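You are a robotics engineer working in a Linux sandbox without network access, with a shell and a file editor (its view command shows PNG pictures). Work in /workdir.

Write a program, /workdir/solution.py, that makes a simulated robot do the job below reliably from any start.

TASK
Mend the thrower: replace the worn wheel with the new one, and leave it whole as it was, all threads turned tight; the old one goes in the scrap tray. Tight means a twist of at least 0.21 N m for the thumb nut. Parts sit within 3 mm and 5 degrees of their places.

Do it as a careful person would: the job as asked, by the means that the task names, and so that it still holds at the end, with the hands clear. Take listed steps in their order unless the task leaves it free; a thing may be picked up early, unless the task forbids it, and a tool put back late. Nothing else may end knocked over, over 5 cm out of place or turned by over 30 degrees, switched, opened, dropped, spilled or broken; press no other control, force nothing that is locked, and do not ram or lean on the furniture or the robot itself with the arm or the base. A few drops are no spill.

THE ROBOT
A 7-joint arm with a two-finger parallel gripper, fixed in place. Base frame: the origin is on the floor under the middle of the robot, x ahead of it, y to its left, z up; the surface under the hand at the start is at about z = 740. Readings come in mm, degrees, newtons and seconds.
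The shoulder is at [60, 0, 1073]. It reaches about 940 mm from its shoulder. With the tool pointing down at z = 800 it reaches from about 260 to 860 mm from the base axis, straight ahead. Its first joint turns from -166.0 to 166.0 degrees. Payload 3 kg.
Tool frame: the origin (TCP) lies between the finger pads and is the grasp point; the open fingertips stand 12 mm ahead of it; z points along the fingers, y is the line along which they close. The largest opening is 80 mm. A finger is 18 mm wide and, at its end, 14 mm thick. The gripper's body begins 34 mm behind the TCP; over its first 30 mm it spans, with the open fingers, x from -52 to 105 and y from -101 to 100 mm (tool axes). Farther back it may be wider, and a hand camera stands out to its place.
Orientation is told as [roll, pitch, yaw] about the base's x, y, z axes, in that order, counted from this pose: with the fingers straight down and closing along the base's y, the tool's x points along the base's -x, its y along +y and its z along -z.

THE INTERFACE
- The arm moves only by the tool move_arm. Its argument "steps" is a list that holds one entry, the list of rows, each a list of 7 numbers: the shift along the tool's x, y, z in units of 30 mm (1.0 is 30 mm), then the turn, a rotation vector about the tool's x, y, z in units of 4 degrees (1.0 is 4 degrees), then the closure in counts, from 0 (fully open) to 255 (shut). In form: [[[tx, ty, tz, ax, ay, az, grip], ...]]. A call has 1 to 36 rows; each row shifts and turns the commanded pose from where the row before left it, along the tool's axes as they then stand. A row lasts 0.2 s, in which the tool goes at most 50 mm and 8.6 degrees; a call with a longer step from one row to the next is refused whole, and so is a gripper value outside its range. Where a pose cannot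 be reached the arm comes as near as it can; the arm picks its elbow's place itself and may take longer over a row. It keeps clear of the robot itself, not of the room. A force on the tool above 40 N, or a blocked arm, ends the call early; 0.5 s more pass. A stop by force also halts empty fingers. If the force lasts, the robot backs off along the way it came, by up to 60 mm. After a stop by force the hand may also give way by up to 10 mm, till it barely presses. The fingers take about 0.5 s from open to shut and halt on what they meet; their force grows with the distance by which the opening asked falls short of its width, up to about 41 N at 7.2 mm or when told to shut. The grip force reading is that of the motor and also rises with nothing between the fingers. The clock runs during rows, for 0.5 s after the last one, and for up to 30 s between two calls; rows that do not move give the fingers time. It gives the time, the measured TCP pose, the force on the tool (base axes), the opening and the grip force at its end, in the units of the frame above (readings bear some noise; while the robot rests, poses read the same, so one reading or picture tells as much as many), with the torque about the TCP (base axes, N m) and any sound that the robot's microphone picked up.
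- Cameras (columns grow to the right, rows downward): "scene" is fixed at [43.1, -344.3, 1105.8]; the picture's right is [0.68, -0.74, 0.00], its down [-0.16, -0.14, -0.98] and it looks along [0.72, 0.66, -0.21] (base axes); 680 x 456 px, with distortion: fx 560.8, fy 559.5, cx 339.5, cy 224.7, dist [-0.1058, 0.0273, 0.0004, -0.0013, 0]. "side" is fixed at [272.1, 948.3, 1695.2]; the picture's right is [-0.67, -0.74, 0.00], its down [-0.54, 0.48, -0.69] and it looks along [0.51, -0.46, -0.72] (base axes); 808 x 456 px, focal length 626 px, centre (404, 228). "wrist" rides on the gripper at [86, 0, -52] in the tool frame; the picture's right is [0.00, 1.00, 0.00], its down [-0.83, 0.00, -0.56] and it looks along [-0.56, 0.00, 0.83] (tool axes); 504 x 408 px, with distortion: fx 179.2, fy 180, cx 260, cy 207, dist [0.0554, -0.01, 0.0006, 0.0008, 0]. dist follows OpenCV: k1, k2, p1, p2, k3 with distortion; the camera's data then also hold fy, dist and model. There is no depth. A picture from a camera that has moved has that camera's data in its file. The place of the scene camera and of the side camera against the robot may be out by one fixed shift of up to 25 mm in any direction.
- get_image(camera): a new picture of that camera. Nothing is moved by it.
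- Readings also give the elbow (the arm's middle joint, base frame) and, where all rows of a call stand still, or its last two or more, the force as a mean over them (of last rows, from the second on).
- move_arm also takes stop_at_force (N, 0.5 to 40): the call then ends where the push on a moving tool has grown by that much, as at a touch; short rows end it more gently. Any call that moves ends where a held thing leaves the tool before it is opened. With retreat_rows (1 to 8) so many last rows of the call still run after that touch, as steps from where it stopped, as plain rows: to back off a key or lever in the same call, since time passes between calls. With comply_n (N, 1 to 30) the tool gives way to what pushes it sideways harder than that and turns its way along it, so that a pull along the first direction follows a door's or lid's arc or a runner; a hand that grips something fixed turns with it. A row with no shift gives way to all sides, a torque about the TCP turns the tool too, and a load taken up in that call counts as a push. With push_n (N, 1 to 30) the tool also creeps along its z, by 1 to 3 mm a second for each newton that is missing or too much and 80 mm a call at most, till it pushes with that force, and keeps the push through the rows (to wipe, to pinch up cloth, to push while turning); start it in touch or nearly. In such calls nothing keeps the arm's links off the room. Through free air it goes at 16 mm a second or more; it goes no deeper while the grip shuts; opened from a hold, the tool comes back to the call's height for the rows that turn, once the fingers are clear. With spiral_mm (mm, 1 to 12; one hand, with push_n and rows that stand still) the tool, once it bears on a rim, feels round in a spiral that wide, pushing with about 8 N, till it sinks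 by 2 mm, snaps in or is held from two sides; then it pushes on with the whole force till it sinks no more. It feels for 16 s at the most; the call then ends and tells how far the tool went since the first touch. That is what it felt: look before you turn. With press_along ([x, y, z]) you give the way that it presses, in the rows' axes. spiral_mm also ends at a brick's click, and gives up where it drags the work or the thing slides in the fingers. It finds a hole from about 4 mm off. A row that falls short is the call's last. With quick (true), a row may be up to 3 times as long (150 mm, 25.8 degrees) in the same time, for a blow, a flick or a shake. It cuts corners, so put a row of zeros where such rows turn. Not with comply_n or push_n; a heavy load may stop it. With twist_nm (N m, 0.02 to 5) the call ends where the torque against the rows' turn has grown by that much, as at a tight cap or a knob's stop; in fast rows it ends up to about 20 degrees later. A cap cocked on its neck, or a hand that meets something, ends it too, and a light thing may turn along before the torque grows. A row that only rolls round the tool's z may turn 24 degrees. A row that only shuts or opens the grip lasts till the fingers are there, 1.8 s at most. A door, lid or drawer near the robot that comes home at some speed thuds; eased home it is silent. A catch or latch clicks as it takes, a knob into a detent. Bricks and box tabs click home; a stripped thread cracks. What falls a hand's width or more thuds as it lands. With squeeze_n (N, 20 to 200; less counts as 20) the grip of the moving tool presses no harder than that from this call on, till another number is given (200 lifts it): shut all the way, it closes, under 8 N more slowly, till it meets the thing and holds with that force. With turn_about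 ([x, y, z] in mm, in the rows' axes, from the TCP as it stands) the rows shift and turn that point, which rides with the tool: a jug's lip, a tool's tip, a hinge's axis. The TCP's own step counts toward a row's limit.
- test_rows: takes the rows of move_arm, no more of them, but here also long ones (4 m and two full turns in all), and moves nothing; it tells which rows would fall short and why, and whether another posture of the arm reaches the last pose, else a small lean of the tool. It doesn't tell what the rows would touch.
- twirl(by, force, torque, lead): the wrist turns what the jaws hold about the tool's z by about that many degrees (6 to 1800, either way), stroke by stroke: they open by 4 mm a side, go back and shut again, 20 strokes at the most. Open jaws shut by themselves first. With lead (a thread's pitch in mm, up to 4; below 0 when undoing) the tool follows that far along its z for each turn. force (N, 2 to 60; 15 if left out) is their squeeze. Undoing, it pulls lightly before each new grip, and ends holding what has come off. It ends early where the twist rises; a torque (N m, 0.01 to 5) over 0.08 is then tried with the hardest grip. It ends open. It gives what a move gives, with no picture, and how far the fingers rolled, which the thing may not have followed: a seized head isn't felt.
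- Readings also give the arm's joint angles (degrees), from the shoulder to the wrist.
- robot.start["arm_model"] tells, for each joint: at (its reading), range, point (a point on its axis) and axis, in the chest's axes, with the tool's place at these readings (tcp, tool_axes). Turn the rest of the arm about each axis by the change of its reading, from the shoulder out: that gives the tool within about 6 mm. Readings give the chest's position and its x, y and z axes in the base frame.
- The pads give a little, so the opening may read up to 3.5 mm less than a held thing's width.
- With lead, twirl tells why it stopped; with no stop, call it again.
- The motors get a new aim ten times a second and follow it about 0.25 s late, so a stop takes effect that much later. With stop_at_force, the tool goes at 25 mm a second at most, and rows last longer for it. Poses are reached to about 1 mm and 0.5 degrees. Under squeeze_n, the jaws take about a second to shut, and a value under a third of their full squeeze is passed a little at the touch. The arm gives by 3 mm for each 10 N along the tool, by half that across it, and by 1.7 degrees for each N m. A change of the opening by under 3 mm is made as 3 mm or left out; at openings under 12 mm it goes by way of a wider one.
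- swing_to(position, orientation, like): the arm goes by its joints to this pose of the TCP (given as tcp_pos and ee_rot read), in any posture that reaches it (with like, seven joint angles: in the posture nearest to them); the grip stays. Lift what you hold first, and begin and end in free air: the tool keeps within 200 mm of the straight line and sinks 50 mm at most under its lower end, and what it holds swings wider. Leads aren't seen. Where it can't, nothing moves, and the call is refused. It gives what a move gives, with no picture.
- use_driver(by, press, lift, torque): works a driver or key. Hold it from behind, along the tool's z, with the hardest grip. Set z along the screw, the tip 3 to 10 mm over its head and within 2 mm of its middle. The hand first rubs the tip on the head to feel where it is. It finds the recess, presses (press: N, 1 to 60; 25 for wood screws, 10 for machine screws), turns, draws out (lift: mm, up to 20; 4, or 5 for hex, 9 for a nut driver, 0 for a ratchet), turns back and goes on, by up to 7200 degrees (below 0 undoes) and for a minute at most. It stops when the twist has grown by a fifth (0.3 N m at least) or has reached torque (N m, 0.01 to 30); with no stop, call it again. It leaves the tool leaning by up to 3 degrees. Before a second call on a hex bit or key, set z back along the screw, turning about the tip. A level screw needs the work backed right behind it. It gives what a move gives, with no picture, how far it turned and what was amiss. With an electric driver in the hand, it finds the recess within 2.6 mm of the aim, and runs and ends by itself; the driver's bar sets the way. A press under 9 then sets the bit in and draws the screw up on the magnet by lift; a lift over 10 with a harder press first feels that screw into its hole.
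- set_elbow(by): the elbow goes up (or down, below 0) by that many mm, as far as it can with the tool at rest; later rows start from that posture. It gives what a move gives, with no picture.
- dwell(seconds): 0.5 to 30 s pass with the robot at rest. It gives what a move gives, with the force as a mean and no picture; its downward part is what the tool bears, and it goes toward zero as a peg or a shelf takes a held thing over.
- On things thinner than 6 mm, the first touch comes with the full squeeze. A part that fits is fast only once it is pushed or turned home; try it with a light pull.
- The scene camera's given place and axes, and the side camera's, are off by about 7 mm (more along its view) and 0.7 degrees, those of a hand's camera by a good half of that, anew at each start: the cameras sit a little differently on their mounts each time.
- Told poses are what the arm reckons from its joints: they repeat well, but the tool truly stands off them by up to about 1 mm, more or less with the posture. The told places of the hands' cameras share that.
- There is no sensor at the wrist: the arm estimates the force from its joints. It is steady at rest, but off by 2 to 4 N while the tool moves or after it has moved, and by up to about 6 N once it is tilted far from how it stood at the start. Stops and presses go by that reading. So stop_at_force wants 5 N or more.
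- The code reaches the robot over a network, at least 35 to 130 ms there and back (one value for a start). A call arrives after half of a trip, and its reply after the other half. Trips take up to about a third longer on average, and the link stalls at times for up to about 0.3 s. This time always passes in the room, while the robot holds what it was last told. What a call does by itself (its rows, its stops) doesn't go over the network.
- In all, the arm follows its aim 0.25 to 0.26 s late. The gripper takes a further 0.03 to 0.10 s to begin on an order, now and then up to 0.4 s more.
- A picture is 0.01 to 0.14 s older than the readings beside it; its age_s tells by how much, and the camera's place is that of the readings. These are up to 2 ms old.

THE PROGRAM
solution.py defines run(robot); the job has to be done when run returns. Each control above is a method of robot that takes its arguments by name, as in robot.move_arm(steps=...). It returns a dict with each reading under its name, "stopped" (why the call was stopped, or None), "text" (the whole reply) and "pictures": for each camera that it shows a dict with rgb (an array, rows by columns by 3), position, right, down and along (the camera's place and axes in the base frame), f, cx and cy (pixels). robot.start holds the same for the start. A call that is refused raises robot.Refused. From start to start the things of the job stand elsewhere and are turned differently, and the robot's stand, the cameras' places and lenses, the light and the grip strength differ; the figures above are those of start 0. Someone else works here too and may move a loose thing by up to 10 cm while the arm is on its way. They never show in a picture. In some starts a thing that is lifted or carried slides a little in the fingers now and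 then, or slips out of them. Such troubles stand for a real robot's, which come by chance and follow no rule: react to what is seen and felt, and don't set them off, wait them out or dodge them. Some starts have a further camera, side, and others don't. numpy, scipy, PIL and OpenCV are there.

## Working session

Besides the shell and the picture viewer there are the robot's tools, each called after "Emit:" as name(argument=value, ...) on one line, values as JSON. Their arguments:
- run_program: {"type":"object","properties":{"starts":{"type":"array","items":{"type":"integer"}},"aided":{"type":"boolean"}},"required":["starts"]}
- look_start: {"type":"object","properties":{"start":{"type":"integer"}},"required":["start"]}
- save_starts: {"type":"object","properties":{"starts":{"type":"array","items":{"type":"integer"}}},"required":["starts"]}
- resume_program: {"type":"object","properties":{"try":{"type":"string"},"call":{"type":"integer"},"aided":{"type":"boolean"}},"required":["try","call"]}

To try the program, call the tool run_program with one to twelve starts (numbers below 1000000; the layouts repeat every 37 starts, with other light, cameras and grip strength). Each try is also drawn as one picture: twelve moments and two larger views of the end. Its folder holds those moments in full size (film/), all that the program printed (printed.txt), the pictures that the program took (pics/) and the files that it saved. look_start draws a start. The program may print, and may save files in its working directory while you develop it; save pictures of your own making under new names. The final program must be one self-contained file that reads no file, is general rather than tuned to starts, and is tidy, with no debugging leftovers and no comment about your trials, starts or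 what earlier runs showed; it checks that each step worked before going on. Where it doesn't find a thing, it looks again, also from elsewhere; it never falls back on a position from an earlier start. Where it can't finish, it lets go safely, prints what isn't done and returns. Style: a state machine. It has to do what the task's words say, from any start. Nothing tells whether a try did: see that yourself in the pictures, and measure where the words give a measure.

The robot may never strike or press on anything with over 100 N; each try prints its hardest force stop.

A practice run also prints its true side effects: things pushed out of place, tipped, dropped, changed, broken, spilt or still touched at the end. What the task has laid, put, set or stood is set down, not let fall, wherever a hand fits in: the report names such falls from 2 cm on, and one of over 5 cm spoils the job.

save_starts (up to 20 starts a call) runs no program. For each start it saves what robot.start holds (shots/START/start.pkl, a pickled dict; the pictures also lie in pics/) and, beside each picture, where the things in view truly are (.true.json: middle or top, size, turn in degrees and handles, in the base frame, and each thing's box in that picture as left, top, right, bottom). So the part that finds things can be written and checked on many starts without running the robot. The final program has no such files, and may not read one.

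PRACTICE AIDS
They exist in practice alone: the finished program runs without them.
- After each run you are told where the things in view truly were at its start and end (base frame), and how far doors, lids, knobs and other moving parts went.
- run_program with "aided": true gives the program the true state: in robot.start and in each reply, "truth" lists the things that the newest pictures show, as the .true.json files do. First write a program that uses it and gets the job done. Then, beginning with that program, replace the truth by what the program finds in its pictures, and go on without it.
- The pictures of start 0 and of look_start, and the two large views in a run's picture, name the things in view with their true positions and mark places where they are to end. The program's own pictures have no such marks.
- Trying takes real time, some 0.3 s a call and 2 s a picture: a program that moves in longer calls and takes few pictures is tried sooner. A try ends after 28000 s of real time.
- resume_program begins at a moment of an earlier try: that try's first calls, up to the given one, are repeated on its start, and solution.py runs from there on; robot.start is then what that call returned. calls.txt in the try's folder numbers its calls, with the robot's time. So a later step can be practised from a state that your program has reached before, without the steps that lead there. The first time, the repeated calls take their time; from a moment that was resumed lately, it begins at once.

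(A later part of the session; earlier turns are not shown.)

```bash
cd /workdir/runs/015_start2; ls; sed -n 1,175p log.txt | cut -c1-215
```

```text
calls.txt
film
film.png
log.txt
pics
printed.txt
rec.pkl
solution.py
>> Next: find the thrower, the new wheel and the scrap tray.
1 survey/find_thrower/look_down_on/travel 2.5 8 p 569.6 361.8 1054.3 r -0.1 0.1 35.5 F -2.9 -0.2 1.9 Mz -0.08 op 79.9 0.0  
2 survey/find_thrower/look_down_on/look PIC new wheel [624.0, 135.0, 754.0] y54 t0; blue hood [625.0, 400.0, 831.0] y-90 t0; thumb nut [681.0, 472.0, 867.0] y-90 t0; thumb nut [681.0, 328.0, 867.0] y-90 t0; thrower 
3 survey/travel 5.8 12 p 592.4 376.6 950.2 r -0.1 -0.1 -54.9 F -1.7 -0.6 1.6 Mz 0.0 op 79.9 0.0  
4 survey/look PIC 
5 survey/travel 9.3 14 p 592.6 401.7 950.2 r 0.0 0.0 50.2 F -1.4 -1.2 2.4 Mz -0.07 op 79.9 0.0  
6 survey/look PIC ball thrower leaflet [882.0, 721.0, 873.0] y-95 t0
7 survey/travel 12.9 15 p 582.7 376.3 944.0 r 0.0 0.2 160.3 F -0.8 0.1 1.7 Mz -0.04 op 79.9 0.0  
8 survey/look PIC 
9 survey/travel 14.9 6 p 575.7 344.2 881.2 r -0.2 -0.2 160.3 F -0.9 -0.6 1.3 Mz 0.06 op 0.0 31.9  
10 survey/lower 17.7 14 p 575.7 344.1 867.2 r -0.2 -0.2 160.2 F -1.9 -0.8 1.9 Mz 0.05 op 0.0 31.5 stop=7.0 stopped in row 11: TOUCH 
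11 survey/rise/shift 19.0 4 p 575.7 343.9 887.1 r -0.2 -0.2 160.2 F -1.7 -0.5 1.4 Mz -0.03 op 0.0 31.2  
12 survey/look_down_on/travel 23.9 21 p 589.8 145.7 1025.8 r 0.0 0.2 15.1 F -1.1 -0.2 0.7 Mz 0.02 op 0.0 31.4  
13 survey/look_down_on/look PIC scrap tray [715.0, -20.0, 755.0] y-90 t0
>> Next: undo the thumb nuts.
14 undo_nuts/unscrew/travel 27.6 14 p 681.8 327.8 907.3 r 0.1 0.1 -69.1 F -0.3 -0.3 -0.5 Mz 0.09 op 44.4 0.0  
15 undo_nuts/unscrew/take/shift 28.6 2 p 681.1 327.2 900.6 r 0.1 0.1 -69.0 F -1.3 0.2 -0.4 Mz 0.06 op 44.4 0.1  
16 undo_nuts/unscrew/take/lower 30.4 6 p 681.4 327.4 872.1 r 0.2 0.1 -69.0 F -1.9 -1.4 0.2 Mz 0.01 op 44.4 0.0 stop=12.0  
17 undo_nuts/unscrew/take/set_gap 31.8 1 p 681.2 327.3 872.2 r 0.1 0.1 -69.0 F -2.2 -1.6 0.8 Mz -0.03 op 28.5 41.0 sque=200  
18 undo_nuts/unscrew/stroke 35.5 16 p 680.6 327.4 873.2 r 0.1 0.0 -135.8 F -5.7 0.1 -5.5 Mz 0.12 op 28.5 40.5 sque=200  
19 undo_nuts/unscrew/stroke 43.1 31 p 680.6 327.4 873.6 r -0.1 0.1 -136.0 F -6.1 -2.7 -7.7 Mz -0.08 op 28.5 41.4 sque=200  
20 undo_nuts/unscrew/stroke 50.7 31 p 680.8 327.7 874.9 r -0.1 0.0 -136.1 F -6.6 -3.3 -6.3 Mz -0.05 op 28.1 40.6 sque=200  
21 undo_nuts/unscrew/stroke 58.2 31 p 680.6 327.6 875.7 r 0.0 -0.1 -135.9 F -7.1 -2.4 -5.7 Mz 0.01 op 28.1 41.1 sque=200  
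22 undo_nuts/unscrew/stroke 65.7 31 p 681.0 328.0 876.3 r 0.0 0.1 -136.0 F -2.8 0.2 -5.4 Mz -0.05 op 28.5 41.3 sque=200  
23 undo_nuts/unscrew/stroke 73.0 31 p 680.8 327.3 877.1 r 0.0 -0.1 -135.9 F -6.2 -0.8 -6.1 Mz -0.01 op 28.1 41.0 sque=200  
24 undo_nuts/unscrew/stroke 80.5 31 p 680.8 327.4 877.6 r -0.1 -0.1 -135.9 F -6.0 -2.6 -4.9 Mz -0.01 op 28.1 40.6 sque=200  
25 undo_nuts/unscrew/stroke 88.2 31 p 681.2 328.1 880.7 r 0.2 0.1 -136.1 F -0.6 1.0 2.6 Mz -0.19 op 28.5 41.2 sque=200  
26 undo_nuts/unscrew/comes_up 88.9 1 p 681.4 327.8 884.8 r 0.2 0.1 -136.3 F 0.0 -0.1 2.0 Mz -0.19 op 28.5 41.0  
27 undo_nuts/unscrew/comes_up 89.7 1 p 681.5 327.8 889.1 r 0.2 0.1 -136.3 F -0.6 0.4 1.2 Mz -0.19 op 28.5 40.8  
28 undo_nuts/unscrew/rise/shift 90.9 3 p 681.4 327.9 904.0 r 0.2 0.1 -136.3 F -1.6 -1.5 2.5 Mz -0.06 op 28.5 41.2  
29 undo_nuts/park/travel 95.5 20 p 715.6 210.0 837.5 r 0.1 0.4 117.9 F -1.3 -0.9 0.6 Mz 0.17 op 28.5 41.1  
30 undo_nuts/park/look PIC thumb nut [716.0, 210.0, 832.0] y-9 t1; tennis ball [940.0, 0.0, 776.0] y-90 t0; tennis ball [1015.0, 40.0, 776.0] y-90 t0; green ball tray [975.0, -40.0, 765.0] y-90 t0; tennis ball [935.
31 undo_nuts/park/set_down/shift 97.2 5 p 716.0 209.3 771.2 r 0.1 0.5 117.9 F -2.1 -2.0 1.3 Mz 0.12 op 28.5 41.0  
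32 undo_nuts/park/set_down/lower 99.6 9 p 716.0 209.8 757.2 r 0.2 0.4 117.9 F -1.2 -1.3 1.4 Mz 0.14 op 28.5 40.8 stop=7.0 stopped in row 9: TOUCH 
33 undo_nuts/park/let_go/set_gap 100.6 1 p 715.2 209.1 757.0 r 0.2 0.4 117.9 F -1.4 -1.1 0.2 Mz 0.13 op 46.6 0.0 sque=200  
34 undo_nuts/park/let_go/rise/shift 101.9 4 p 715.3 208.8 781.6 r 0.1 0.0 117.9 F -1.8 -1.1 1.0 Mz -0.02 op 46.6 0.0  
35 undo_nuts/park/let_go/rise/shift 103.1 3 p 715.4 209.6 822.1 r 0.1 0.0 117.9 F -2.7 -1.5 0.9 Mz -0.1 op 46.6 0.1  
36 undo_nuts/park/let_go/look PIC thumb nut [716.0, 210.0, 752.0] y-9 t0
37 undo_nuts/unscrew/travel 109.6 29 p 682.5 471.2 906.6 r -0.2 0.0 -60.1 F -1.8 -0.9 1.1 Mz 0.06 op 43.7 0.1  
38 undo_nuts/unscrew/take/shift 110.5 2 p 681.7 472.0 900.7 r -0.2 0.0 -60.1 F -0.2 -0.1 1.7 Mz 0.13 op 43.7 0.0  
39 undo_nuts/unscrew/take/lower 112.3 6 p 682.2 472.4 871.9 r -0.2 0.0 -60.1 F -1.4 -1.1 1.8 Mz 0.13 op 43.7 0.0 stop=12.0  
40 undo_nuts/unscrew/take/set_gap 113.8 1 p 681.0 471.6 872.0 r -0.1 0.1 -60.1 F -0.7 -0.9 1.3 Mz 0.2 op 28.1 41.4 sque=200  
41 undo_nuts/unscrew/stroke 117.5 16 p 681.2 471.7 872.8 r 0.0 0.1 -126.7 F -7.7 -4.6 -1.2 Mz 0.09 op 28.1 41.0 sque=200  
42 undo_nuts/unscrew/stroke 124.9 31 p 680.9 471.6 873.5 r 0.2 -0.1 -126.3 F -6.9 -2.3 -2.9 Mz -0.01 op 28.1 41.4 sque=200  
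43 undo_nuts/unscrew/stroke 132.4 31 p 681.1 471.8 874.0 r 0.1 -0.1 -126.7 F -5.9 -5.3 -2.6 Mz -0.05 op 28.5 41.4 sque=200  
44 undo_nuts/unscrew/stroke 140.0 31 p 681.1 471.6 875.4 r 0.0 -0.1 -126.7 F -6.7 -3.4 -3.3 Mz -0.11 op 28.1 41.5 sque=200  
45 undo_nuts/unscrew/stroke 147.5 31 p 680.8 471.4 876.1 r 0.1 -0.1 -126.7 F -6.1 -1.7 -4.7 Mz -0.16 op 28.1 40.8 sque=200  
46 undo_nuts/unscrew/stroke 154.9 31 p 681.2 471.9 876.6 r 0.0 -0.1 -126.6 F -7.6 -1.8 -2.3 Mz 0.04 op 28.5 40.9 sque=200  
47 undo_nuts/unscrew/stroke 162.5 31 p 681.1 471.7 878.0 r 0.0 -0.1 -126.6 F -6.0 -2.5 -2.9 Mz -0.09 op 28.5 41.4 sque=200  
48 undo_nuts/unscrew/stroke 170.0 31 p 681.8 471.4 880.9 r -0.1 0.2 -126.8 F -2.2 -1.5 3.4 Mz 0.07 op 28.1 41.1 sque=200  
49 undo_nuts/unscrew/comes_up 170.8 1 p 681.6 471.4 884.7 r -0.1 0.2 -127.0 F -1.5 -0.6 1.4 Mz -0.01 op 28.1 41.0  
50 undo_nuts/unscrew/comes_up 171.5 1 p 681.5 471.2 888.4 r -0.1 0.2 -127.0 F -1.6 -0.7 0.1 Mz -0.05 op 28.1 41.0  
51 undo_nuts/unscrew/rise/shift 172.7 3 p 681.6 471.4 904.0 r -0.1 0.2 -127.0 F -1.7 -1.5 1.1 Mz -0.11 op 28.1 40.5  
52 undo_nuts/park/travel 178.1 24 p 535.8 209.7 835.6 r -0.2 0.1 94.0 F -1.5 -1.4 1.0 Mz 0.12 op 28.1 41.1  
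53 undo_nuts/park/look PIC thumb nut [536.0, 209.0, 831.0] y-41 t0
54 undo_nuts/park/set_down/shift 179.8 5 p 536.5 209.4 770.9 r -0.2 0.1 94.0 F -1.4 -0.8 0.9 Mz 0.12 op 28.1 40.8  
55 undo_nuts/park/set_down/lower 182.0 9 p 536.3 208.8 756.7 r -0.2 0.1 94.0 F -2.1 0.3 2.8 Mz -0.02 op 28.1 40.7 stop=7.0 stopped in row 8: TOUCH 
56 undo_nuts/park/let_go/set_gap 182.9 1 p 536.3 208.7 756.7 r -0.2 0.1 94.0 F -1.9 0.5 2.4 Mz -0.02 op 46.2 0.1 sque=200  
57 undo_nuts/park/let_go/rise/shift 184.2 4 p 536.0 209.7 781.1 r -0.2 0.1 94.0 F -0.7 -0.8 0.5 Mz -0.13 op 46.2 0.1  
58 undo_nuts/park/let_go/rise/shift 185.4 3 p 535.5 209.1 821.3 r -0.2 0.1 94.0 F -1.6 -1.1 2.9 Mz -0.01 op 46.2 0.1  
59 undo_nuts/park/let_go/look PIC thumb nut [536.0, 208.0, 752.0] y-41 t0
>> Next: lift the hood off.
60 lift_hood/look_down_on/travel 189.1 14 p 426.5 474.9 985.9 r -0.2 0.0 52.1 F -2.0 -1.1 0.2 Mz 0.07 op 46.2 0.0  
61 lift_hood/look_down_on/look PIC drive wheel [600.0, 457.0, 809.0] y-90 t0; worn wheel [600.0, 343.0, 809.0] y-90 t0
62 lift_hood/grip_hood/travel 191.2 7 p 612.2 399.4 958.0 r 0.1 0.1 90.1 F -0.8 -0.8 1.2 Mz -0.06 op 40.3 0.0  
63 lift_hood/grip_hood/look PIC 
64 lift_hood/grip_hood/travel 192.6 3 p 611.1 399.4 896.2 r 0.0 0.2 90.1 F -1.0 -1.1 2.3 Mz -0.03 op 40.3 0.1  
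65 lift_hood/grip_hood/lower 194.4 6 p 611.7 399.6 869.0 r 0.1 0.2 90.1 F -0.2 0.9 0.2 Mz 0.03 op 40.3 0.0 stop=12.0  
66 lift_hood/grip_hood/set_gap 195.3 1 p 611.4 399.8 869.2 r 0.0 0.2 90.1 F -1.4 1.1 0.6 Mz 0.01 op 14.8 40.9 sque=200  
67 lift_hood/rise/shift 197.3 7 p 611.4 399.2 889.5 r -0.1 -0.1 90.0 F 0.2 -1.5 -2.1 Mz -0.04 op 14.8 40.7  
68 lift_hood/rise/shift 199.4 8 p 611.3 399.0 968.6 r 0.0 0.0 90.0 F -2.6 -0.4 -1.5 Mz 0.14 op 15.2 40.6  
69 lift_hood/park_hood/travel 202.6 13 p 397.0 455.0 870.4 r -0.1 -0.1 90.0 F -2.1 -0.3 -0.1 Mz -0.01 op 15.2 40.9  
70 lift_hood/park_hood/steer_hood/held_hood/look PIC blue hood [412.0, 455.0, 832.0] y-90 t0
71 lift_hood/park_hood/steer_hood 203.7 2 p 396.0 454.0 870.5 r 0.0 -0.1 90.0 F -1.8 -0.7 -0.6 Mz -0.06 op 15.2 41.1  
72 lift_hood/park_hood/steer_hood/lower 205.8 8 p 395.8 454.3 834.2 r -0.1 -0.1 90.0 F -2.5 0.1 -1.7 Mz 0.05 op 15.2 40.9 stop=12.0  
73 lift_hood/park_hood/lower 207.6 7 p 395.4 454.7 827.1 r 0.1 0.1 90.1 F -0.2 -0.6 -1.8 Mz 0.03 op 15.2 40.6 stop=7.0 stopped in row 6: TOUCH 
74 lift_hood/park_hood/release_hood/set_gap 208.5 1 p 395.5 454.6 827.3 r 0.1 0.1 90.1 F -0.1 -0.8 0.5 Mz 0.03 op 40.0 0.1 sque=200  
75 lift_hood/park_hood/release_hood/rise/shift 209.9 4 p 396.3 453.8 851.9 r 0.1 0.1 90.1 F -1.9 -1.2 0.7 Mz -0.14 op 40.0 0.0  
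76 lift_hood/park_hood/release_hood/rise/shift 211.3 4 p 395.4 454.5 916.9 r 0.1 0.1 90.1 F -1.9 -0.5 2.2 Mz -0.03 op 40.0 0.1  
77 lift_hood/park_hood/release_hood/look PIC brass spacer [600.0, 457.0, 827.0] y-90 t0; blue hood [410.0, 455.0, 788.0] y-90 t0; shaft cap [600.0, 457.0, 839.0] y-90 t0
>> Next: tell which wheel is worn.
78 choose_wheel/travel 214.9 13 p 625.7 399.2 935.0 r -0.1 -0.1 0.0 F -2.2 -0.2 1.1 Mz -0.01 op 40.0 0.0  
79 choose_wheel/look PIC brass spacer [600.0, 343.0, 827.0] y-90 t0; shaft cap [600.0, 343.0, 839.0] y-90 t0
>> Next: pull the shaft cap off.
80 pull_cap/take_off_shaft/travel 216.9 6 p 600.9 342.6 875.6 r -0.1 -0.1 0.0 F -0.8 0.2 2.4 Mz -0.04 op 35.9 0.0  
81 pull_cap/take_off_shaft/take/shift 217.9 2 p 600.7 342.6 873.5 r -0.1 -0.1 0.0 F -0.8 -0.1 1.7 Mz -0.05 op 35.9 0.0  
82 pull_cap/take_off_shaft/take/lower 219.6 6 p 600.7 342.8 845.3 r -0.1 -0.1 0.0 F -1.4 -1.5 2.3 Mz 0.0 op 35.9 0.1 stop=12.0  
83 pull_cap/take_off_shaft/take/set_gap 220.6 1 p 600.8 342.7 845.4 r -0.1 -0.1 0.0 F -1.4 -1.8 2.5 Mz -0.01 op 18.1 40.1 sque=200  
84 pull_cap/take_off_shaft/rise/shift 222.3 6 p 600.2 342.1 857.3 r -0.1 -0.1 0.0 F -1.4 -0.8 1.3 Mz 0.0 op 18.1 41.0  pop
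85 pull_cap/take_off_shaft/rise/shift 223.4 3 p 600.6 342.0 867.1 r -0.1 -0.1 0.0 F -2.4 -1.0 2.2 Mz -0.01 op 18.1 40.6  
86 pull_cap/park/travel 227.4 17 p 455.2 249.8 828.7 r 0.0 -0.3 72.2 F -1.4 0.5 1.1 Mz 0.18 op 18.1 41.6  
87 pull_cap/park/look PIC shaft cap [455.0, 249.0, 822.0] y-18 t0
88 pull_cap/park/set_down/shift 229.2 5 p 455.4 249.8 767.0 r 0.1 -0.3 72.2 F -0.7 -0.2 1.1 Mz 0.1 op 18.1 40.7  
89 pull_cap/park/set_down/lower 231.3 9 p 456.4 249.9 753.4 r 0.0 -0.3 72.2 F -1.4 -2.3 2.1 Mz 0.02 op 18.1 40.9 stop=7.0 stopped in row 8: TOUCH 
90 pull_cap/park/let_go/set_gap 232.2 1 p 455.6 249.3 753.2 r 0.0 -0.3 72.2 F -1.4 -2.1 1.9 Mz 0.02 op 36.3 0.0 sque=200  
91 pull_cap/park/let_go/rise/shift 233.6 4 p 455.6 249.2 777.9 r 0.0 -0.3 72.1 F -0.8 -0.4 1.1 Mz -0.03 op 36.3 0.0  
92 pull_cap/park/let_go/rise/shift 234.7 3 p 455.8 249.8 817.6 r 0.0 -0.3 72.1 F -1.8 0.0 0.5 Mz -0.06 op 36.3 0.1  
93 pull_cap/park/let_go/look PIC shaft cap [456.0, 249.0, 747.0] y-18 t0
>> Next: take the spacer off.
94 take_spacer/take_off_shaft/travel 239.0 18 p 600.6 342.9 865.5 r -0.1 -0.1 0.1 F -1.3 -0.7 0.9 Mz 0.09 op 41.1 0.1  
95 take_spacer/take_off_shaft/take/shift 240.0 2 p 600.7 342.8 864.2 r -0.1 -0.1 0.1 F -0.6 -0.5 1.0 Mz 0.09 op 41.1 0.0  
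96 take_spacer/take_off_shaft/take/lower 241.9 6 p 600.6 343.1 835.6 r -0.1 -0.1 0.1 F -1.6 -0.5 1.4 Mz 0.1 op 41.1 0.0 stop=12.0  
97 take_spacer/take_off_shaft/take/set_gap 242.8 1 p 600.6 343.1 835.5 r -0.1 -0.1 0.1 F -1.5 -0.4 1.4 Mz 0.1 op 22.9 41.2 sque=200  
98 take_spacer/take_off_shaft/rise/shift 244.6 6 p 600.4 342.9 847.3 r -0.1 -0.1 0.1 F -0.3 -1.7 0.6 Mz -0.08 op 22.9 41.1  
99 take_spacer/take_off_shaft/rise/shift 245.7 3 p 600.6 342.5 866.9 r -0.1 -0.1 0.1 F -0.3 -0.7 1.0 Mz -0.04 op 22.9 41.5  
100 take_spacer/park/travel 251.9 28 p 775.9 270.5 829.2 r -0.1 -0.3 160.7 F -2.1 -1.8 -0.3 Mz 0.04 op 22.9 41.2  
101 take_spacer/park/look PIC brass spacer [777.0, 270.0, 821.0] y71 t0
102 take_spacer/park/set_down/shift 253.6 5 p 775.2 271.2 766.1 r -0.1 -0.3 160.7 F -2.7 -1.4 1.4 Mz 0.06 op 22.9 40.7  
103 take_spacer/park/set_down/lower 256.0 9 p 775.7 270.3 752.7 r -0.1 -0.3 160.7 F -1.8 -2.6 1.8 Mz 0.07 op 22.9 41.0 stop=7.0 stopped in row 9: TOUCH 
104 take_spacer/park/let_go/set_gap 256.9 1 p 775.7 270.3 752.6 r 0.0 -0.3 160.7 F -1.5 -2.6 1.2 Mz 0.06 op 41.1 0.1 sque=200  
105 take_spacer/park/let_go/rise/shift 258.3 4 p 775.0 270.5 777.5 r -0.1 -0.3 160.6 F -1.1 -0.2 0.0 Mz 0.08 op 41.1 0.1  
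106 take_spacer/park/let_go/rise/shift 259.4 3 p 775.7 270.8 817.3 r 0.0 -0.3 160.6 F -1.4 0.4 0.8 Mz 0.03 op 41.1 0.0  
107 take_spacer/park/let_go/look PIC brass spacer [776.0, 270.0, 744.0] y71 t0
>> Next: put the worn wheel in the scrap tray.
108 scrap_wheel/take_off_shaft/travel 266.1 30 p 600.5 342.3 846.4 r -0.2 -0.2 0.2 F -1.3 -1.0 0.1 Mz 0.18 op 74.0 0.1  
109 scrap_wheel/take_off_shaft/take/shift 267.1 2 p 600.7 342.4 845.6 r -0.2 -0.2 0.2 F -0.9 -1.7 0.3 Mz 0.19 op 74.0 0.0  
110 scrap_wheel/take_off_shaft/take/lower 268.9 6 p 600.4 342.3 816.6 r -0.2 -0.2 0.2 F -1.2 -0.4 2.4 Mz 0.1 op 74.0 0.0 stop=12.0  
111 scrap_wheel/take_off_shaft/take/set_gap 270.3 1 p 600.4 342.4 816.7 r -0.2 -0.2 0.2 F -1.1 -0.4 2.8 Mz 0.09 op 55.9 41.3 sque=200  
112 scrap_wheel/take_off_shaft/rise/shift 272.2 6 p 600.2 342.5 828.9 r -0.2 -0.2 0.2 F -1.4 -0.6 0.4 Mz -0.11 op 55.9 41.4  
113 scrap_wheel/take_off_shaft/rise/shift 273.9 6 p 600.3 342.3 876.2 r -0.1 -0.2 0.2 F -1.8 -0.6 0.7 Mz 0.0 op 55.9 41.3  
114 scrap_wheel/travel 277.3 14 p 716.5 -22.0 924.5 r 0.1 0.1 -0.1 F -0.8 0.7 1.2 Mz -0.06 op 55.9 41.6  
115 scrap_wheel/look PIC worn wheel [716.0, -22.0, 917.0] y-90 t0
116 scrap_wheel/set_down/shift 279.8 9 p 716.4 -20.6 779.5 r 0.1 0.0 -0.1 F -2.4 0.7 0.8 Mz 0.12 op 55.9 40.8  
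117 scrap_wheel/set_down/lower 282.3 9 p 717.2 -21.2 765.5 r 0.0 -0.1 0.0 F -1.0 -0.5 0.9 Mz 0.04 op 55.9 40.5 stop=7.0 stopped in row 9: TOUCH 
118 scrap_wheel/set_gap 283.1 1 p 716.0 -21.0 765.5 r 0.0 -0.1 0.0 F -0.4 -0.2 2.2 Mz 0.0 op 65.9 0.0 sque=200  
119 scrap_wheel/rise/shift 284.4 4 p 716.2 -21.5 789.6 r 0.0 -0.1 0.0 F -3.6 -1.2 1.8 Mz -0.11 op 65.9 0.0  
120 scrap_wheel/look_down_on/travel 286.4 7 p 740.8 -21.4 924.9 r 0.0 0.0 -1.6 F -1.7 -0.1 1.5 Mz 0.05 op 65.9 0.1  
121 scrap_wheel/look_down_on/look PIC worn wheel [717.0, -21.0, 758.0] y-90 t0; thrower scrap [716.0, -20.0, 744.0] y-90 tNone; scrap tray [716.0, -20.0, 755.0] y-90 t0
>> Next: fit the new wheel.
122 fit_wheel/fetch_at_lean/fetch/travel 289.5 12 p 625.1 134.6 826.9 r 0.1 0.0 -6.7 F -1.7 -0.4 2.0 Mz 0.12 op 74.0 0.1  
123 fit_wheel/fetch_at_lean/fetch/look PIC 
124 fit_wheel/fetch_at_lean/fetch/take/shift 290.8 3 p 624.5 134.7 790.1 r 0.1 0.0 -6.7 F -1.4 0.7 1.1 Mz 0.03 op 74.0 0.1  
125 fit_wheel/fetch_at_lean/fetch/take/lower 292.6 6 p 624.3 134.9 762.2 r 0.1 0.0 -6.7 F -0.4 -1.3 1.5 Mz -0.01 op 74.0 0.0 stop=12.0  
126 fit_wheel/fetch_at_lean/fetch/take/set_gap 294.0 1 p 624.2 135.0 762.2 r 0.1 0.0 -6.7 F -0.2 -1.3 1.5 Mz -0.01 op 55.5 41.1 sque=200  
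127 fit_wheel/fetch_at_lean/fetch/rise/shift 295.1 3 p 624.2 134.7 777.6 r 0.1 0.0 -6.7 F -0.3 0.5 0.4 Mz -0.14 op 55.5 41.0  
128 fit_wheel/bring_over_seat/travel 298.9 16 p 600.8 342.6 871.2 r 0.1 0.2 0.0 F -1.3 -1.3 -0.7 Mz 0.02 op 55.5 40.7  
129 fit_wheel/bring_over_seat/look PIC new wheel [601.0, 343.0, 863.0] y60 t0
130 fit_wheel/travel 300.6 5 p 600.6 342.2 870.7 r 0.1 0.2 27.9 F -1.8 -0.2 0.2 Mz 0.04 op 55.5 40.8  
131 fit_wheel/slip_on/lower 306.2 24 p 600.4 342.5 817.1 r 0.0 0.3 28.4 F -1.4 -1.6 0.8 Mz 0.08 op 55.5 41.1 stop=7.0 stopped in row 24: TOUCH 
132 fit_wheel/leave_on_seat/let_go/set_gap 307.2 1 p 600.4 342.5 817.1 r 0.0 0.3 28.4 F -0.7 -1.4 0.6 Mz 0.08 op 73.6 0.0 sque=200  
133 fit_wheel/leave_on_seat/let_go/rise/shift 308.5 4 p 600.6 342.0 841.7 r 0.0 0.2 28.3 F -2.0 -0.1 1.8 Mz 0.06 op 73.6 0.1  
134 fit_wheel/leave_on_seat/let_go/rise/shift 309.6 3 p 600.5 342.3 882.0 r 0.0 0.2 28.3 F -2.1 -0.4 0.1 Mz 0.0 op 73.6 0.1  
135 fit_wheel/leave_on_seat/let_go/look PIC new wheel [600.0, 342.0, 809.0] y89 t0
>> Next: put the spacer back.
136 fit_spacer/fetch_at_lean/fetch/travel 315.4 25 p 775.1 271.0 818.6 r 0.1 0.2 160.5 F -1.9 -1.0 1.2 Mz -0.05 op 40.7 0.1  
137 fit_spacer/fetch_at_lean/fetch/look PIC 
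138 fit_spacer/fetch_at_lean/fetch/take/shift 316.7 3 p 775.4 270.2 780.8 r 0.2 0.2 160.5 F -3.7 -0.9 0.6 Mz 0.1 op 40.7 0.1  
139 fit_spacer/fetch_at_lean/fetch/take/lower 318.4 6 p 775.2 270.9 753.2 r 0.1 0.2 160.5 F -1.1 -0.6 2.0 Mz 0.09 op 40.7 0.0 stop=12.0  
140 fit_spacer/fetch_at_lean/fetch/take/set_gap 319.4 1 p 775.5 270.6 753.4 r 0.1 0.2 160.5 F -1.3 -0.9 1.7 Mz 0.09 op 0.0 27.8 sque=200  
>> That did not work: the hand does not hold the spacer.
>> Next: put the spacer back.
141 recover/set_gap 320.3 1 p 775.6 270.6 753.4 r 0.1 0.2 160.5 F -1.0 -1.0 1.7 Mz 0.09 op 14.1 0.1 sque=200  
142 recover/rise/shift 324.1 16 p 775.4 270.0 926.1 r 0.1 0.2 160.5 F -1.1 -1.0 0.6 Mz -0.07 op 14.1 0.0  
143 fit_spacer/fetch_at_lean/fetch/travel 326.2 8 p 775.2 270.5 818.3 r -0.1 0.0 160.9 F 0.1 -1.7 1.7 Mz -0.08 op 41.1 0.0  
144 fit_spacer/fetch_at_lean/fetch/look PIC brass spacer [831.0, 217.0, 744.0] y72 t0
>> That did not work: the spacer is out of reach.
>> Next: put the spacer back.
145 recover/set_gap 327.2 1 p 775.2 270.5 818.4 r -0.1 0.0 160.9 F 0.0 -1.8 1.6 Mz -0.08 op 55.1 0.1 sque=200  
146 recover/rise/shift 329.7 10 p 775.4 270.9 925.8 r -0.1 0.0 160.9 F -1.6 -1.6 1.9 Mz 0.06 op 55.1 0.1  
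147 fit_spacer/fetch_at_lean/fetch/travel 332.3 10 p 831.1 216.3 818.2 r -0.2 9.8 165.6 F -0.6 -1.4 0.8 Mz 0.14 op 41.1 0.0  
148 fit_spacer/fetch_at_lean/fetch/look PIC 
149 fit_spacer/fetch_at_lean/fetch/take/shift 333.6 3 p 830.0 217.7 781.5 r -0.2 9.8 165.6 F -1.3 -0.6 1.9 Mz 0.14 op 41.1 0.1  
150 fit_spacer/fetch_at_lean/fetch/take/lower 335.4 6 p 830.1 216.8 753.5 r -0.2 9.8 165.6 F -1.2 -0.3 1.9 Mz 0.06 op 41.1 0.1 stop=12.0  
151 fit_spacer/fetch_at_lean/fetch/take/set_gap 336.3 1 p 829.5 217.5 753.2 r -0.1 9.8 165.6 F -1.1 -0.2 0.3 Mz 0.06 op 22.9 40.7 sque=200  
152 fit_spacer/fetch_at_lean/fetch/rise/shift 337.4 3 p 830.4 217.7 768.6 r -0.2 9.8 165.6 F -1.7 0.1 -0.6 Mz -0.02 op 22.9 40.8  
153 fit_spacer/fetch_at_lean/park/travel 341.4 17 p 775.0 250.1 830.3 r 0.0 10.3 129.4 F -2.1 0.1 1.6 Mz 0.05 op 22.9 40.7  
154 fit_spacer/fetch_at_lean/park/look PIC brass spacer [776.0, 249.0, 822.0] y35 t0
155 fit_spacer/fetch_at_lean/park/set_down/shift 343.1 5 p 775.3 249.6 767.3 r 0.0 10.3 129.4 F -1.3 -0.8 0.7 Mz 0.08 op 22.9 40.9  
156 fit_spacer/fetch_at_lean/park/set_down/lower 345.5 9 p 775.8 250.0 753.3 r 0.0 10.2 129.4 F -2.8 0.3 0.9 Mz 0.16 op 22.9 41.2 stop=7.0 stopped in row 9: TOUCH 
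157 fit_spacer/fetch_at_lean/park/let_go/set_gap 346.4 1 p 775.7 250.0 753.3 r 0.0 10.2 129.4 F -2.6 0.1 0.5 Mz 0.16 op 41.1 0.0 sque=200  
158 fit_spacer/fetch_at_lean/park/let_go/rise/shift 347.8 4 p 775.7 250.0 778.5 r 0.0 10.2 129.4 F -2.5 -0.6 0.6 Mz 0.0 op 41.1 0.1  
159 fit_spacer/fetch_at_lean/park/let_go/rise/shift 348.9 3 p 774.9 249.6 818.6 r 0.0 10.2 129.4 F -1.1 -1.0 0.8 Mz -0.05 op 41.1 0.0  
160 fit_spacer/fetch_at_lean/park/let_go/look PIC brass spacer [777.0, 249.0, 744.0] y35 t0
161 fit_spacer/fetch_at_lean/fetch/travel 352.2 13 p 775.4 249.3 818.1 r 0.1 0.0 128.9 F -0.8 0.4 1.2 Mz 0.17 op 41.1 0.0  
162 fit_spacer/fetch_at_lean/fetch/look PIC 
```

View /workdir/runs/015_start2/film.png

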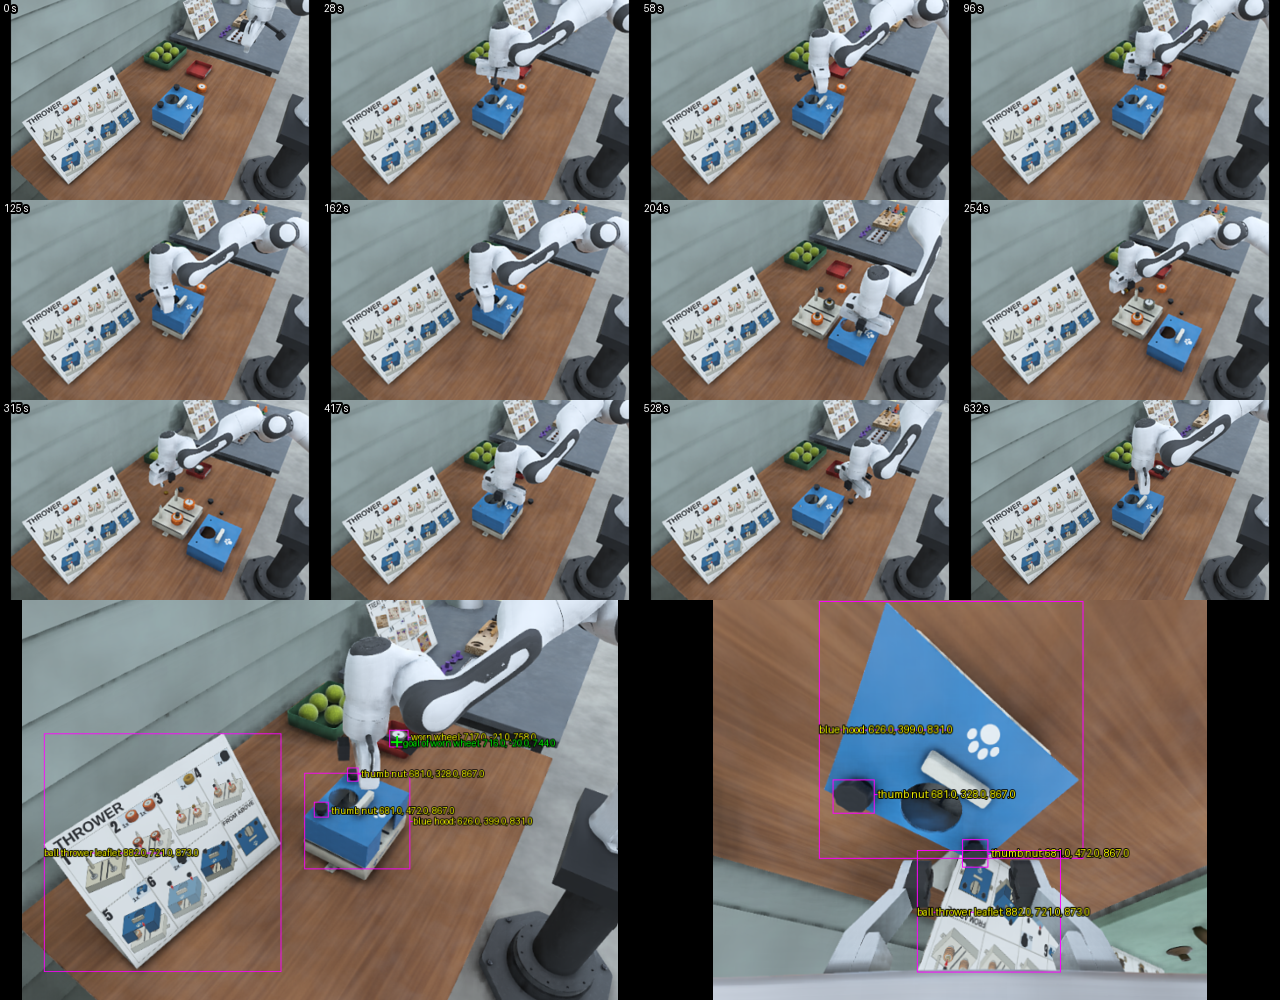

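```bash
cd /workdir; ls; ls dev runs; cat dev/p1_arm.py
```

```text
dev
pics
runs
shots
solution.py
start0
dev:
base.py
build.sh
core_solution.py
dv.py
e1.py
e10.py
e2.py
e3.py
e4.py
e5.py
e6.py
e7.py
e8.py
e9.py
ext.py
harness.py
mont.py
ortho.py
p1_arm.py
p1_old.py
p2_parts.py
p3_vision.py
p4_table.py
p5_job.py
t1.py
t2.py
t3.py
t4.py
tail.py
zoom.py

runs:
003_start2
004_start2
005_start2
006_start2
007_start2
008_start2
009_start2
010_start2
011_start2
012_start2
013_start2
014_start0
015_start2
"""Mend the ball thrower: swap the worn wheel for the new one and close it up again.

Lengths are in mm, angles in degrees, forces in N. A "yaw" of the hand is its turn about the
vertical; a "lean" tips it about the closing line of the fingers so that its camera rises.
"""
from dataclasses import dataclass
from enum import Enum

import cv2
import numpy as np
from scipy import ndimage
from scipy.optimize import least_squares
from scipy.spatial.transform import Rotation


class Trouble(Exception):
    """A step did not work; the state machine decides what follows."""


# ---------------------------------------------------------------------------- geometry
UP = np.array([0.0, 0.0, 1.0])
TOOL_DOWN = np.diag([-1.0, 1.0, -1.0])


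def turn_z(angle):
    return Rotation.from_euler("z", angle, degrees=True).as_matrix()


def turn_by(vector):
    return Rotation.from_rotvec(vector, degrees=True).as_matrix()


def attitude(yaw, lean=0.0):
    """The tool's axes (columns) for a yaw and a lean."""
    return Rotation.from_euler("yz", [lean, yaw], degrees=True).as_matrix() @ TOOL_DOWN


def wrap(angle, period=360.0):
    return (angle + period / 2) % period - period / 2


def at_height(point, z):
    return np.array([point[0], point[1], z], float)


def apart(a, b):
    """Distance between two points as seen from above."""
    return float(np.hypot(a[0] - b[0], a[1] - b[1]))


def ring(radius, z=0.0, count=32):
    angles = np.linspace(0, 2 * np.pi, count, endpoint=False)
    return np.stack([radius * np.cos(angles), radius * np.sin(angles), np.full(count, z)], 1)


@dataclass
class Pose:
    place: np.ndarray
    axes: np.ndarray

    def at(self, local):
        return self.place + np.asarray(local, float) @ self.axes.T

    def local(self, points):
        return (np.asarray(points, float) - self.place) @ self.axes

    def angle_to(self, other):
        return float(np.degrees(Rotation.from_matrix(self.axes.T @ other.axes).magnitude()))

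    @property
    def yaw(self):
        return float(np.degrees(np.arctan2(self.axes[1, 0], self.axes[0, 0])))


# ---------------------------------------------------------------------------- the arm
FINGER_TIP = 12.0            # the fingertips stand this far ahead of the TCP
WIDE_OPEN = 80.0
FULL_SQUEEZE = 200
TOUCH, BUMP = 7.0, 12.0      # growth of force that counts as a touch, and as something in the way
WRIST_BACK, WRIST_SIDE = 207.0, 88.0     # from the TCP to the centre of the wrist
WRIST_REACH = (215.0, 708.0)             # the wrist is kept at such distances from the shoulder
YAW_RANGE = (-100.0, 200.0)              # what the last joint allows, from the arm's bearing


class Arm:
    """Moves the tool through poses given in the base frame and keeps the last readings."""

    def __init__(self, robot):
        self.robot = robot
        start = robot.start
        self.shoulder = np.add(start["chest position"], start["arm_model"]["point"][1])
        self.gap = WIDE_OPEN
        self._read(start)
        self.aim, self.aim_axes = self.pos.copy(), self.axes.copy()

    def _read(self, reply):
        self.pos = np.array(reply["tcp_pos"], float)
        self.axes = Rotation.from_euler("xyz", reply["ee_rot"], degrees=True).as_matrix() @ TOOL_DOWN
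        self.opening = reply["opening"]
        self.twist = reply["moment"][2]
        self.stopped = reply["stopped"]
        self.heard = str(reply.get("heard", ""))

    def bearing(self, point):
        return float(np.degrees(np.arctan2(point[1] - self.shoulder[1], point[0] - self.shoulder[0])))

    def usable_yaw(self, yaw, point):
        """The same yaw, counted so that it lies in the last joint's range at that point."""
        middle = self.bearing(point) + np.mean(YAW_RANGE)
        return middle + wrap(yaw - middle)

    @property
    def yaw(self):
        return self.usable_yaw(np.degrees(np.arctan2(-self.aim_axes[0, 1], self.aim_axes[1, 1])), self.aim)

    @property
    def lean(self):
        return float(np.degrees(np.arctan2(self.aim_axes[2, 0], -self.aim_axes[2, 2])))

    def stretch(self, point, axes):
        """How far from the shoulder the wrist has to be for a pose."""
        arm = point - WRIST_BACK * axes[:, 2] - self.shoulder
        axial = arm @ axes[:, 2]
        return np.hypot(axial, np.linalg.norm(arm - axial * axes[:, 2]) - WRIST_SIDE)

    def reaches(self, point, yaw, lean=0.0):
        roll = self.usable_yaw(yaw, point) - self.bearing(point)
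        return (WRIST_REACH[0] <= self.stretch(point, attitude(yaw, lean)) <= WRIST_REACH[1]
                and YAW_RANGE[0] <= roll <= YAW_RANGE[1] + lean / 2)

    def within_reach(self, point, axes):
        """The point, drawn towards the robot as far as the arm's length demands."""
        inward = -turn_z(self.bearing(point))[:, 0]
        for _ in range(100):
            if self.stretch(point, axes) > WRIST_REACH[1] + 4:
                point = point + 4 * inward
        return point

    def follow(self, poses, free=False, **options):
        """Runs rows through each (position, axes, gap). Returns whether the last one was reached.

        In free air the known aim is drawn a little towards the readings, so it cannot drift.
        """
        rows, ends = [], []
        pos, axes = self.aim, self.aim_axes
        for goal, goal_axes, gap in poses:
            turn = Rotation.from_matrix(axes.T @ goal_axes).as_rotvec(degrees=True)
            shift = goal - pos
            only_rolls = np.linalg.norm(shift) + np.linalg.norm(turn[:2]) < 1e-6
            count = int(max(np.linalg.norm(turn) / (23.9 if only_rolls else 8.5), np.linalg.norm(shift) / 49)) + 1
            for _ in range(count):
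                row = np.r_[axes.T @ shift / count / 30, turn / count / 4, 255 * (1 - gap / WIDE_OPEN)]
                rows.append([round(float(value), 7) for value in row])
                pos, axes = pos + shift / count, axes @ turn_by(turn / count)
                ends.append((pos, axes, gap))
        for first in range(0, len(rows), 36):
            origin = self.aim
            self._read(self.robot.move_arm(steps=[rows[first:first + 36]], **options))
            self.aim, self.aim_axes, self.gap = ends[first:first + 36][-1]
            if self.stopped and "row's line" in self.stopped:
                line = (self.aim - origin) / max(np.linalg.norm(self.aim - origin), 1e-6)
                self.aim = origin + line * ((self.pos - origin) @ line)
            elif self.stopped or "push_n" in options:
                self.aim, self.aim_axes = self.pos.copy(), self.axes.copy()
            if self.stopped:
                return False
        if free:
            lag = Rotation.from_matrix(self.aim_axes.T @ self.axes).as_rotvec(degrees=True)
            self.aim = self.aim + 0.3 * (self.pos - self.aim)
            self.aim_axes = self.aim_axes @ turn_by(0.3 * lag)
        return True

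    def run(self, poses, **options):
        """Like follow, for a way on which nothing should stop the hand."""
        if not self.follow(poses, **options):
            raise Trouble(f"the arm was {self.stopped.split(';')[0]}")

    def line(self, start, goal, step, axes=None, gap=None):
        """Poses along a straight line, in an attitude that stays."""
        axes, gap = self.aim_axes if axes is None else axes, self.gap if gap is None else gap
        count = int(np.linalg.norm(goal - start) / step) + 1
        return [(start + (goal - start) * k / count, axes, gap) for k in range(1, count + 1)]

    def sweep(self, point, first, last, lean, gap):
        """Poses that turn the hand about the vertical through a point, from one yaw to another."""
        count = int(abs(last - first) / (8.4 if lean else 23.8)) + 1
        return [(point, attitude(yaw, lean), gap) for yaw in np.linspace(first, last, count + 1)[1:]]

    def travel(self, goal, yaw, lean, height, gap=None):
        """Up to a height, across, and straight down to the goal."""
        gap = self.gap if gap is None else gap
        yaw = self.usable_yaw(yaw, goal)
        start, end = at_height(self.aim, max(self.aim[2], height)), at_height(goal, max(goal[2], height))
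        poses = self.line(self.aim, start, 30) if start[2] > self.aim[2] + 1 else []
        count = int(max(np.linalg.norm(end - start) / 35, np.hypot(yaw - self.yaw, lean - self.lean) / 8.3)) + 1
        for share in np.linspace(0, 1, count + 1)[1:]:
            axes = attitude(self.yaw + (yaw - self.yaw) * share, self.lean + (lean - self.lean) * share)
            poses.append((self.within_reach(start + (end - start) * share, axes), axes, gap))
        if end[2] > goal[2] + 1:
            poses += poses[-1:] + self.line(end, goal, 25, axes, gap)
        self.run(poses + poses[-1:], free=True)

    def shift(self, goal, step=20):
        self.run(self.line(self.aim, goal, step) + [(goal, self.aim_axes, self.gap)], free=True)

    def rise(self, by, step=8):
        self.shift(self.aim + by * UP, step)

    def lower(self, z, step=2.5, force=TOUCH):
        """Goes straight down. Returns whether something stopped the hand above that height."""
        if self.follow(self.line(self.aim, at_height(self.aim, z), step), stop_at_force=force):
            return False
        if "force" not in self.stopped:
            raise Trouble(f"the arm was {self.stopped.split(';')[0]}")
        return True

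    def set_gap(self, gap, squeeze=FULL_SQUEEZE):
        self.run([(self.aim, self.aim_axes, gap)], squeeze_n=squeeze)

    def feel_for_hole(self, push, spiral):
        """Pushes straight down and circles until what is held sinks onto its pin."""
        axes = self.aim_axes
        self.follow([(self.aim, axes, self.gap)] * 3, push_n=push, spiral_mm=spiral,
                    press_along=[float(value) for value in -axes[2]])
```

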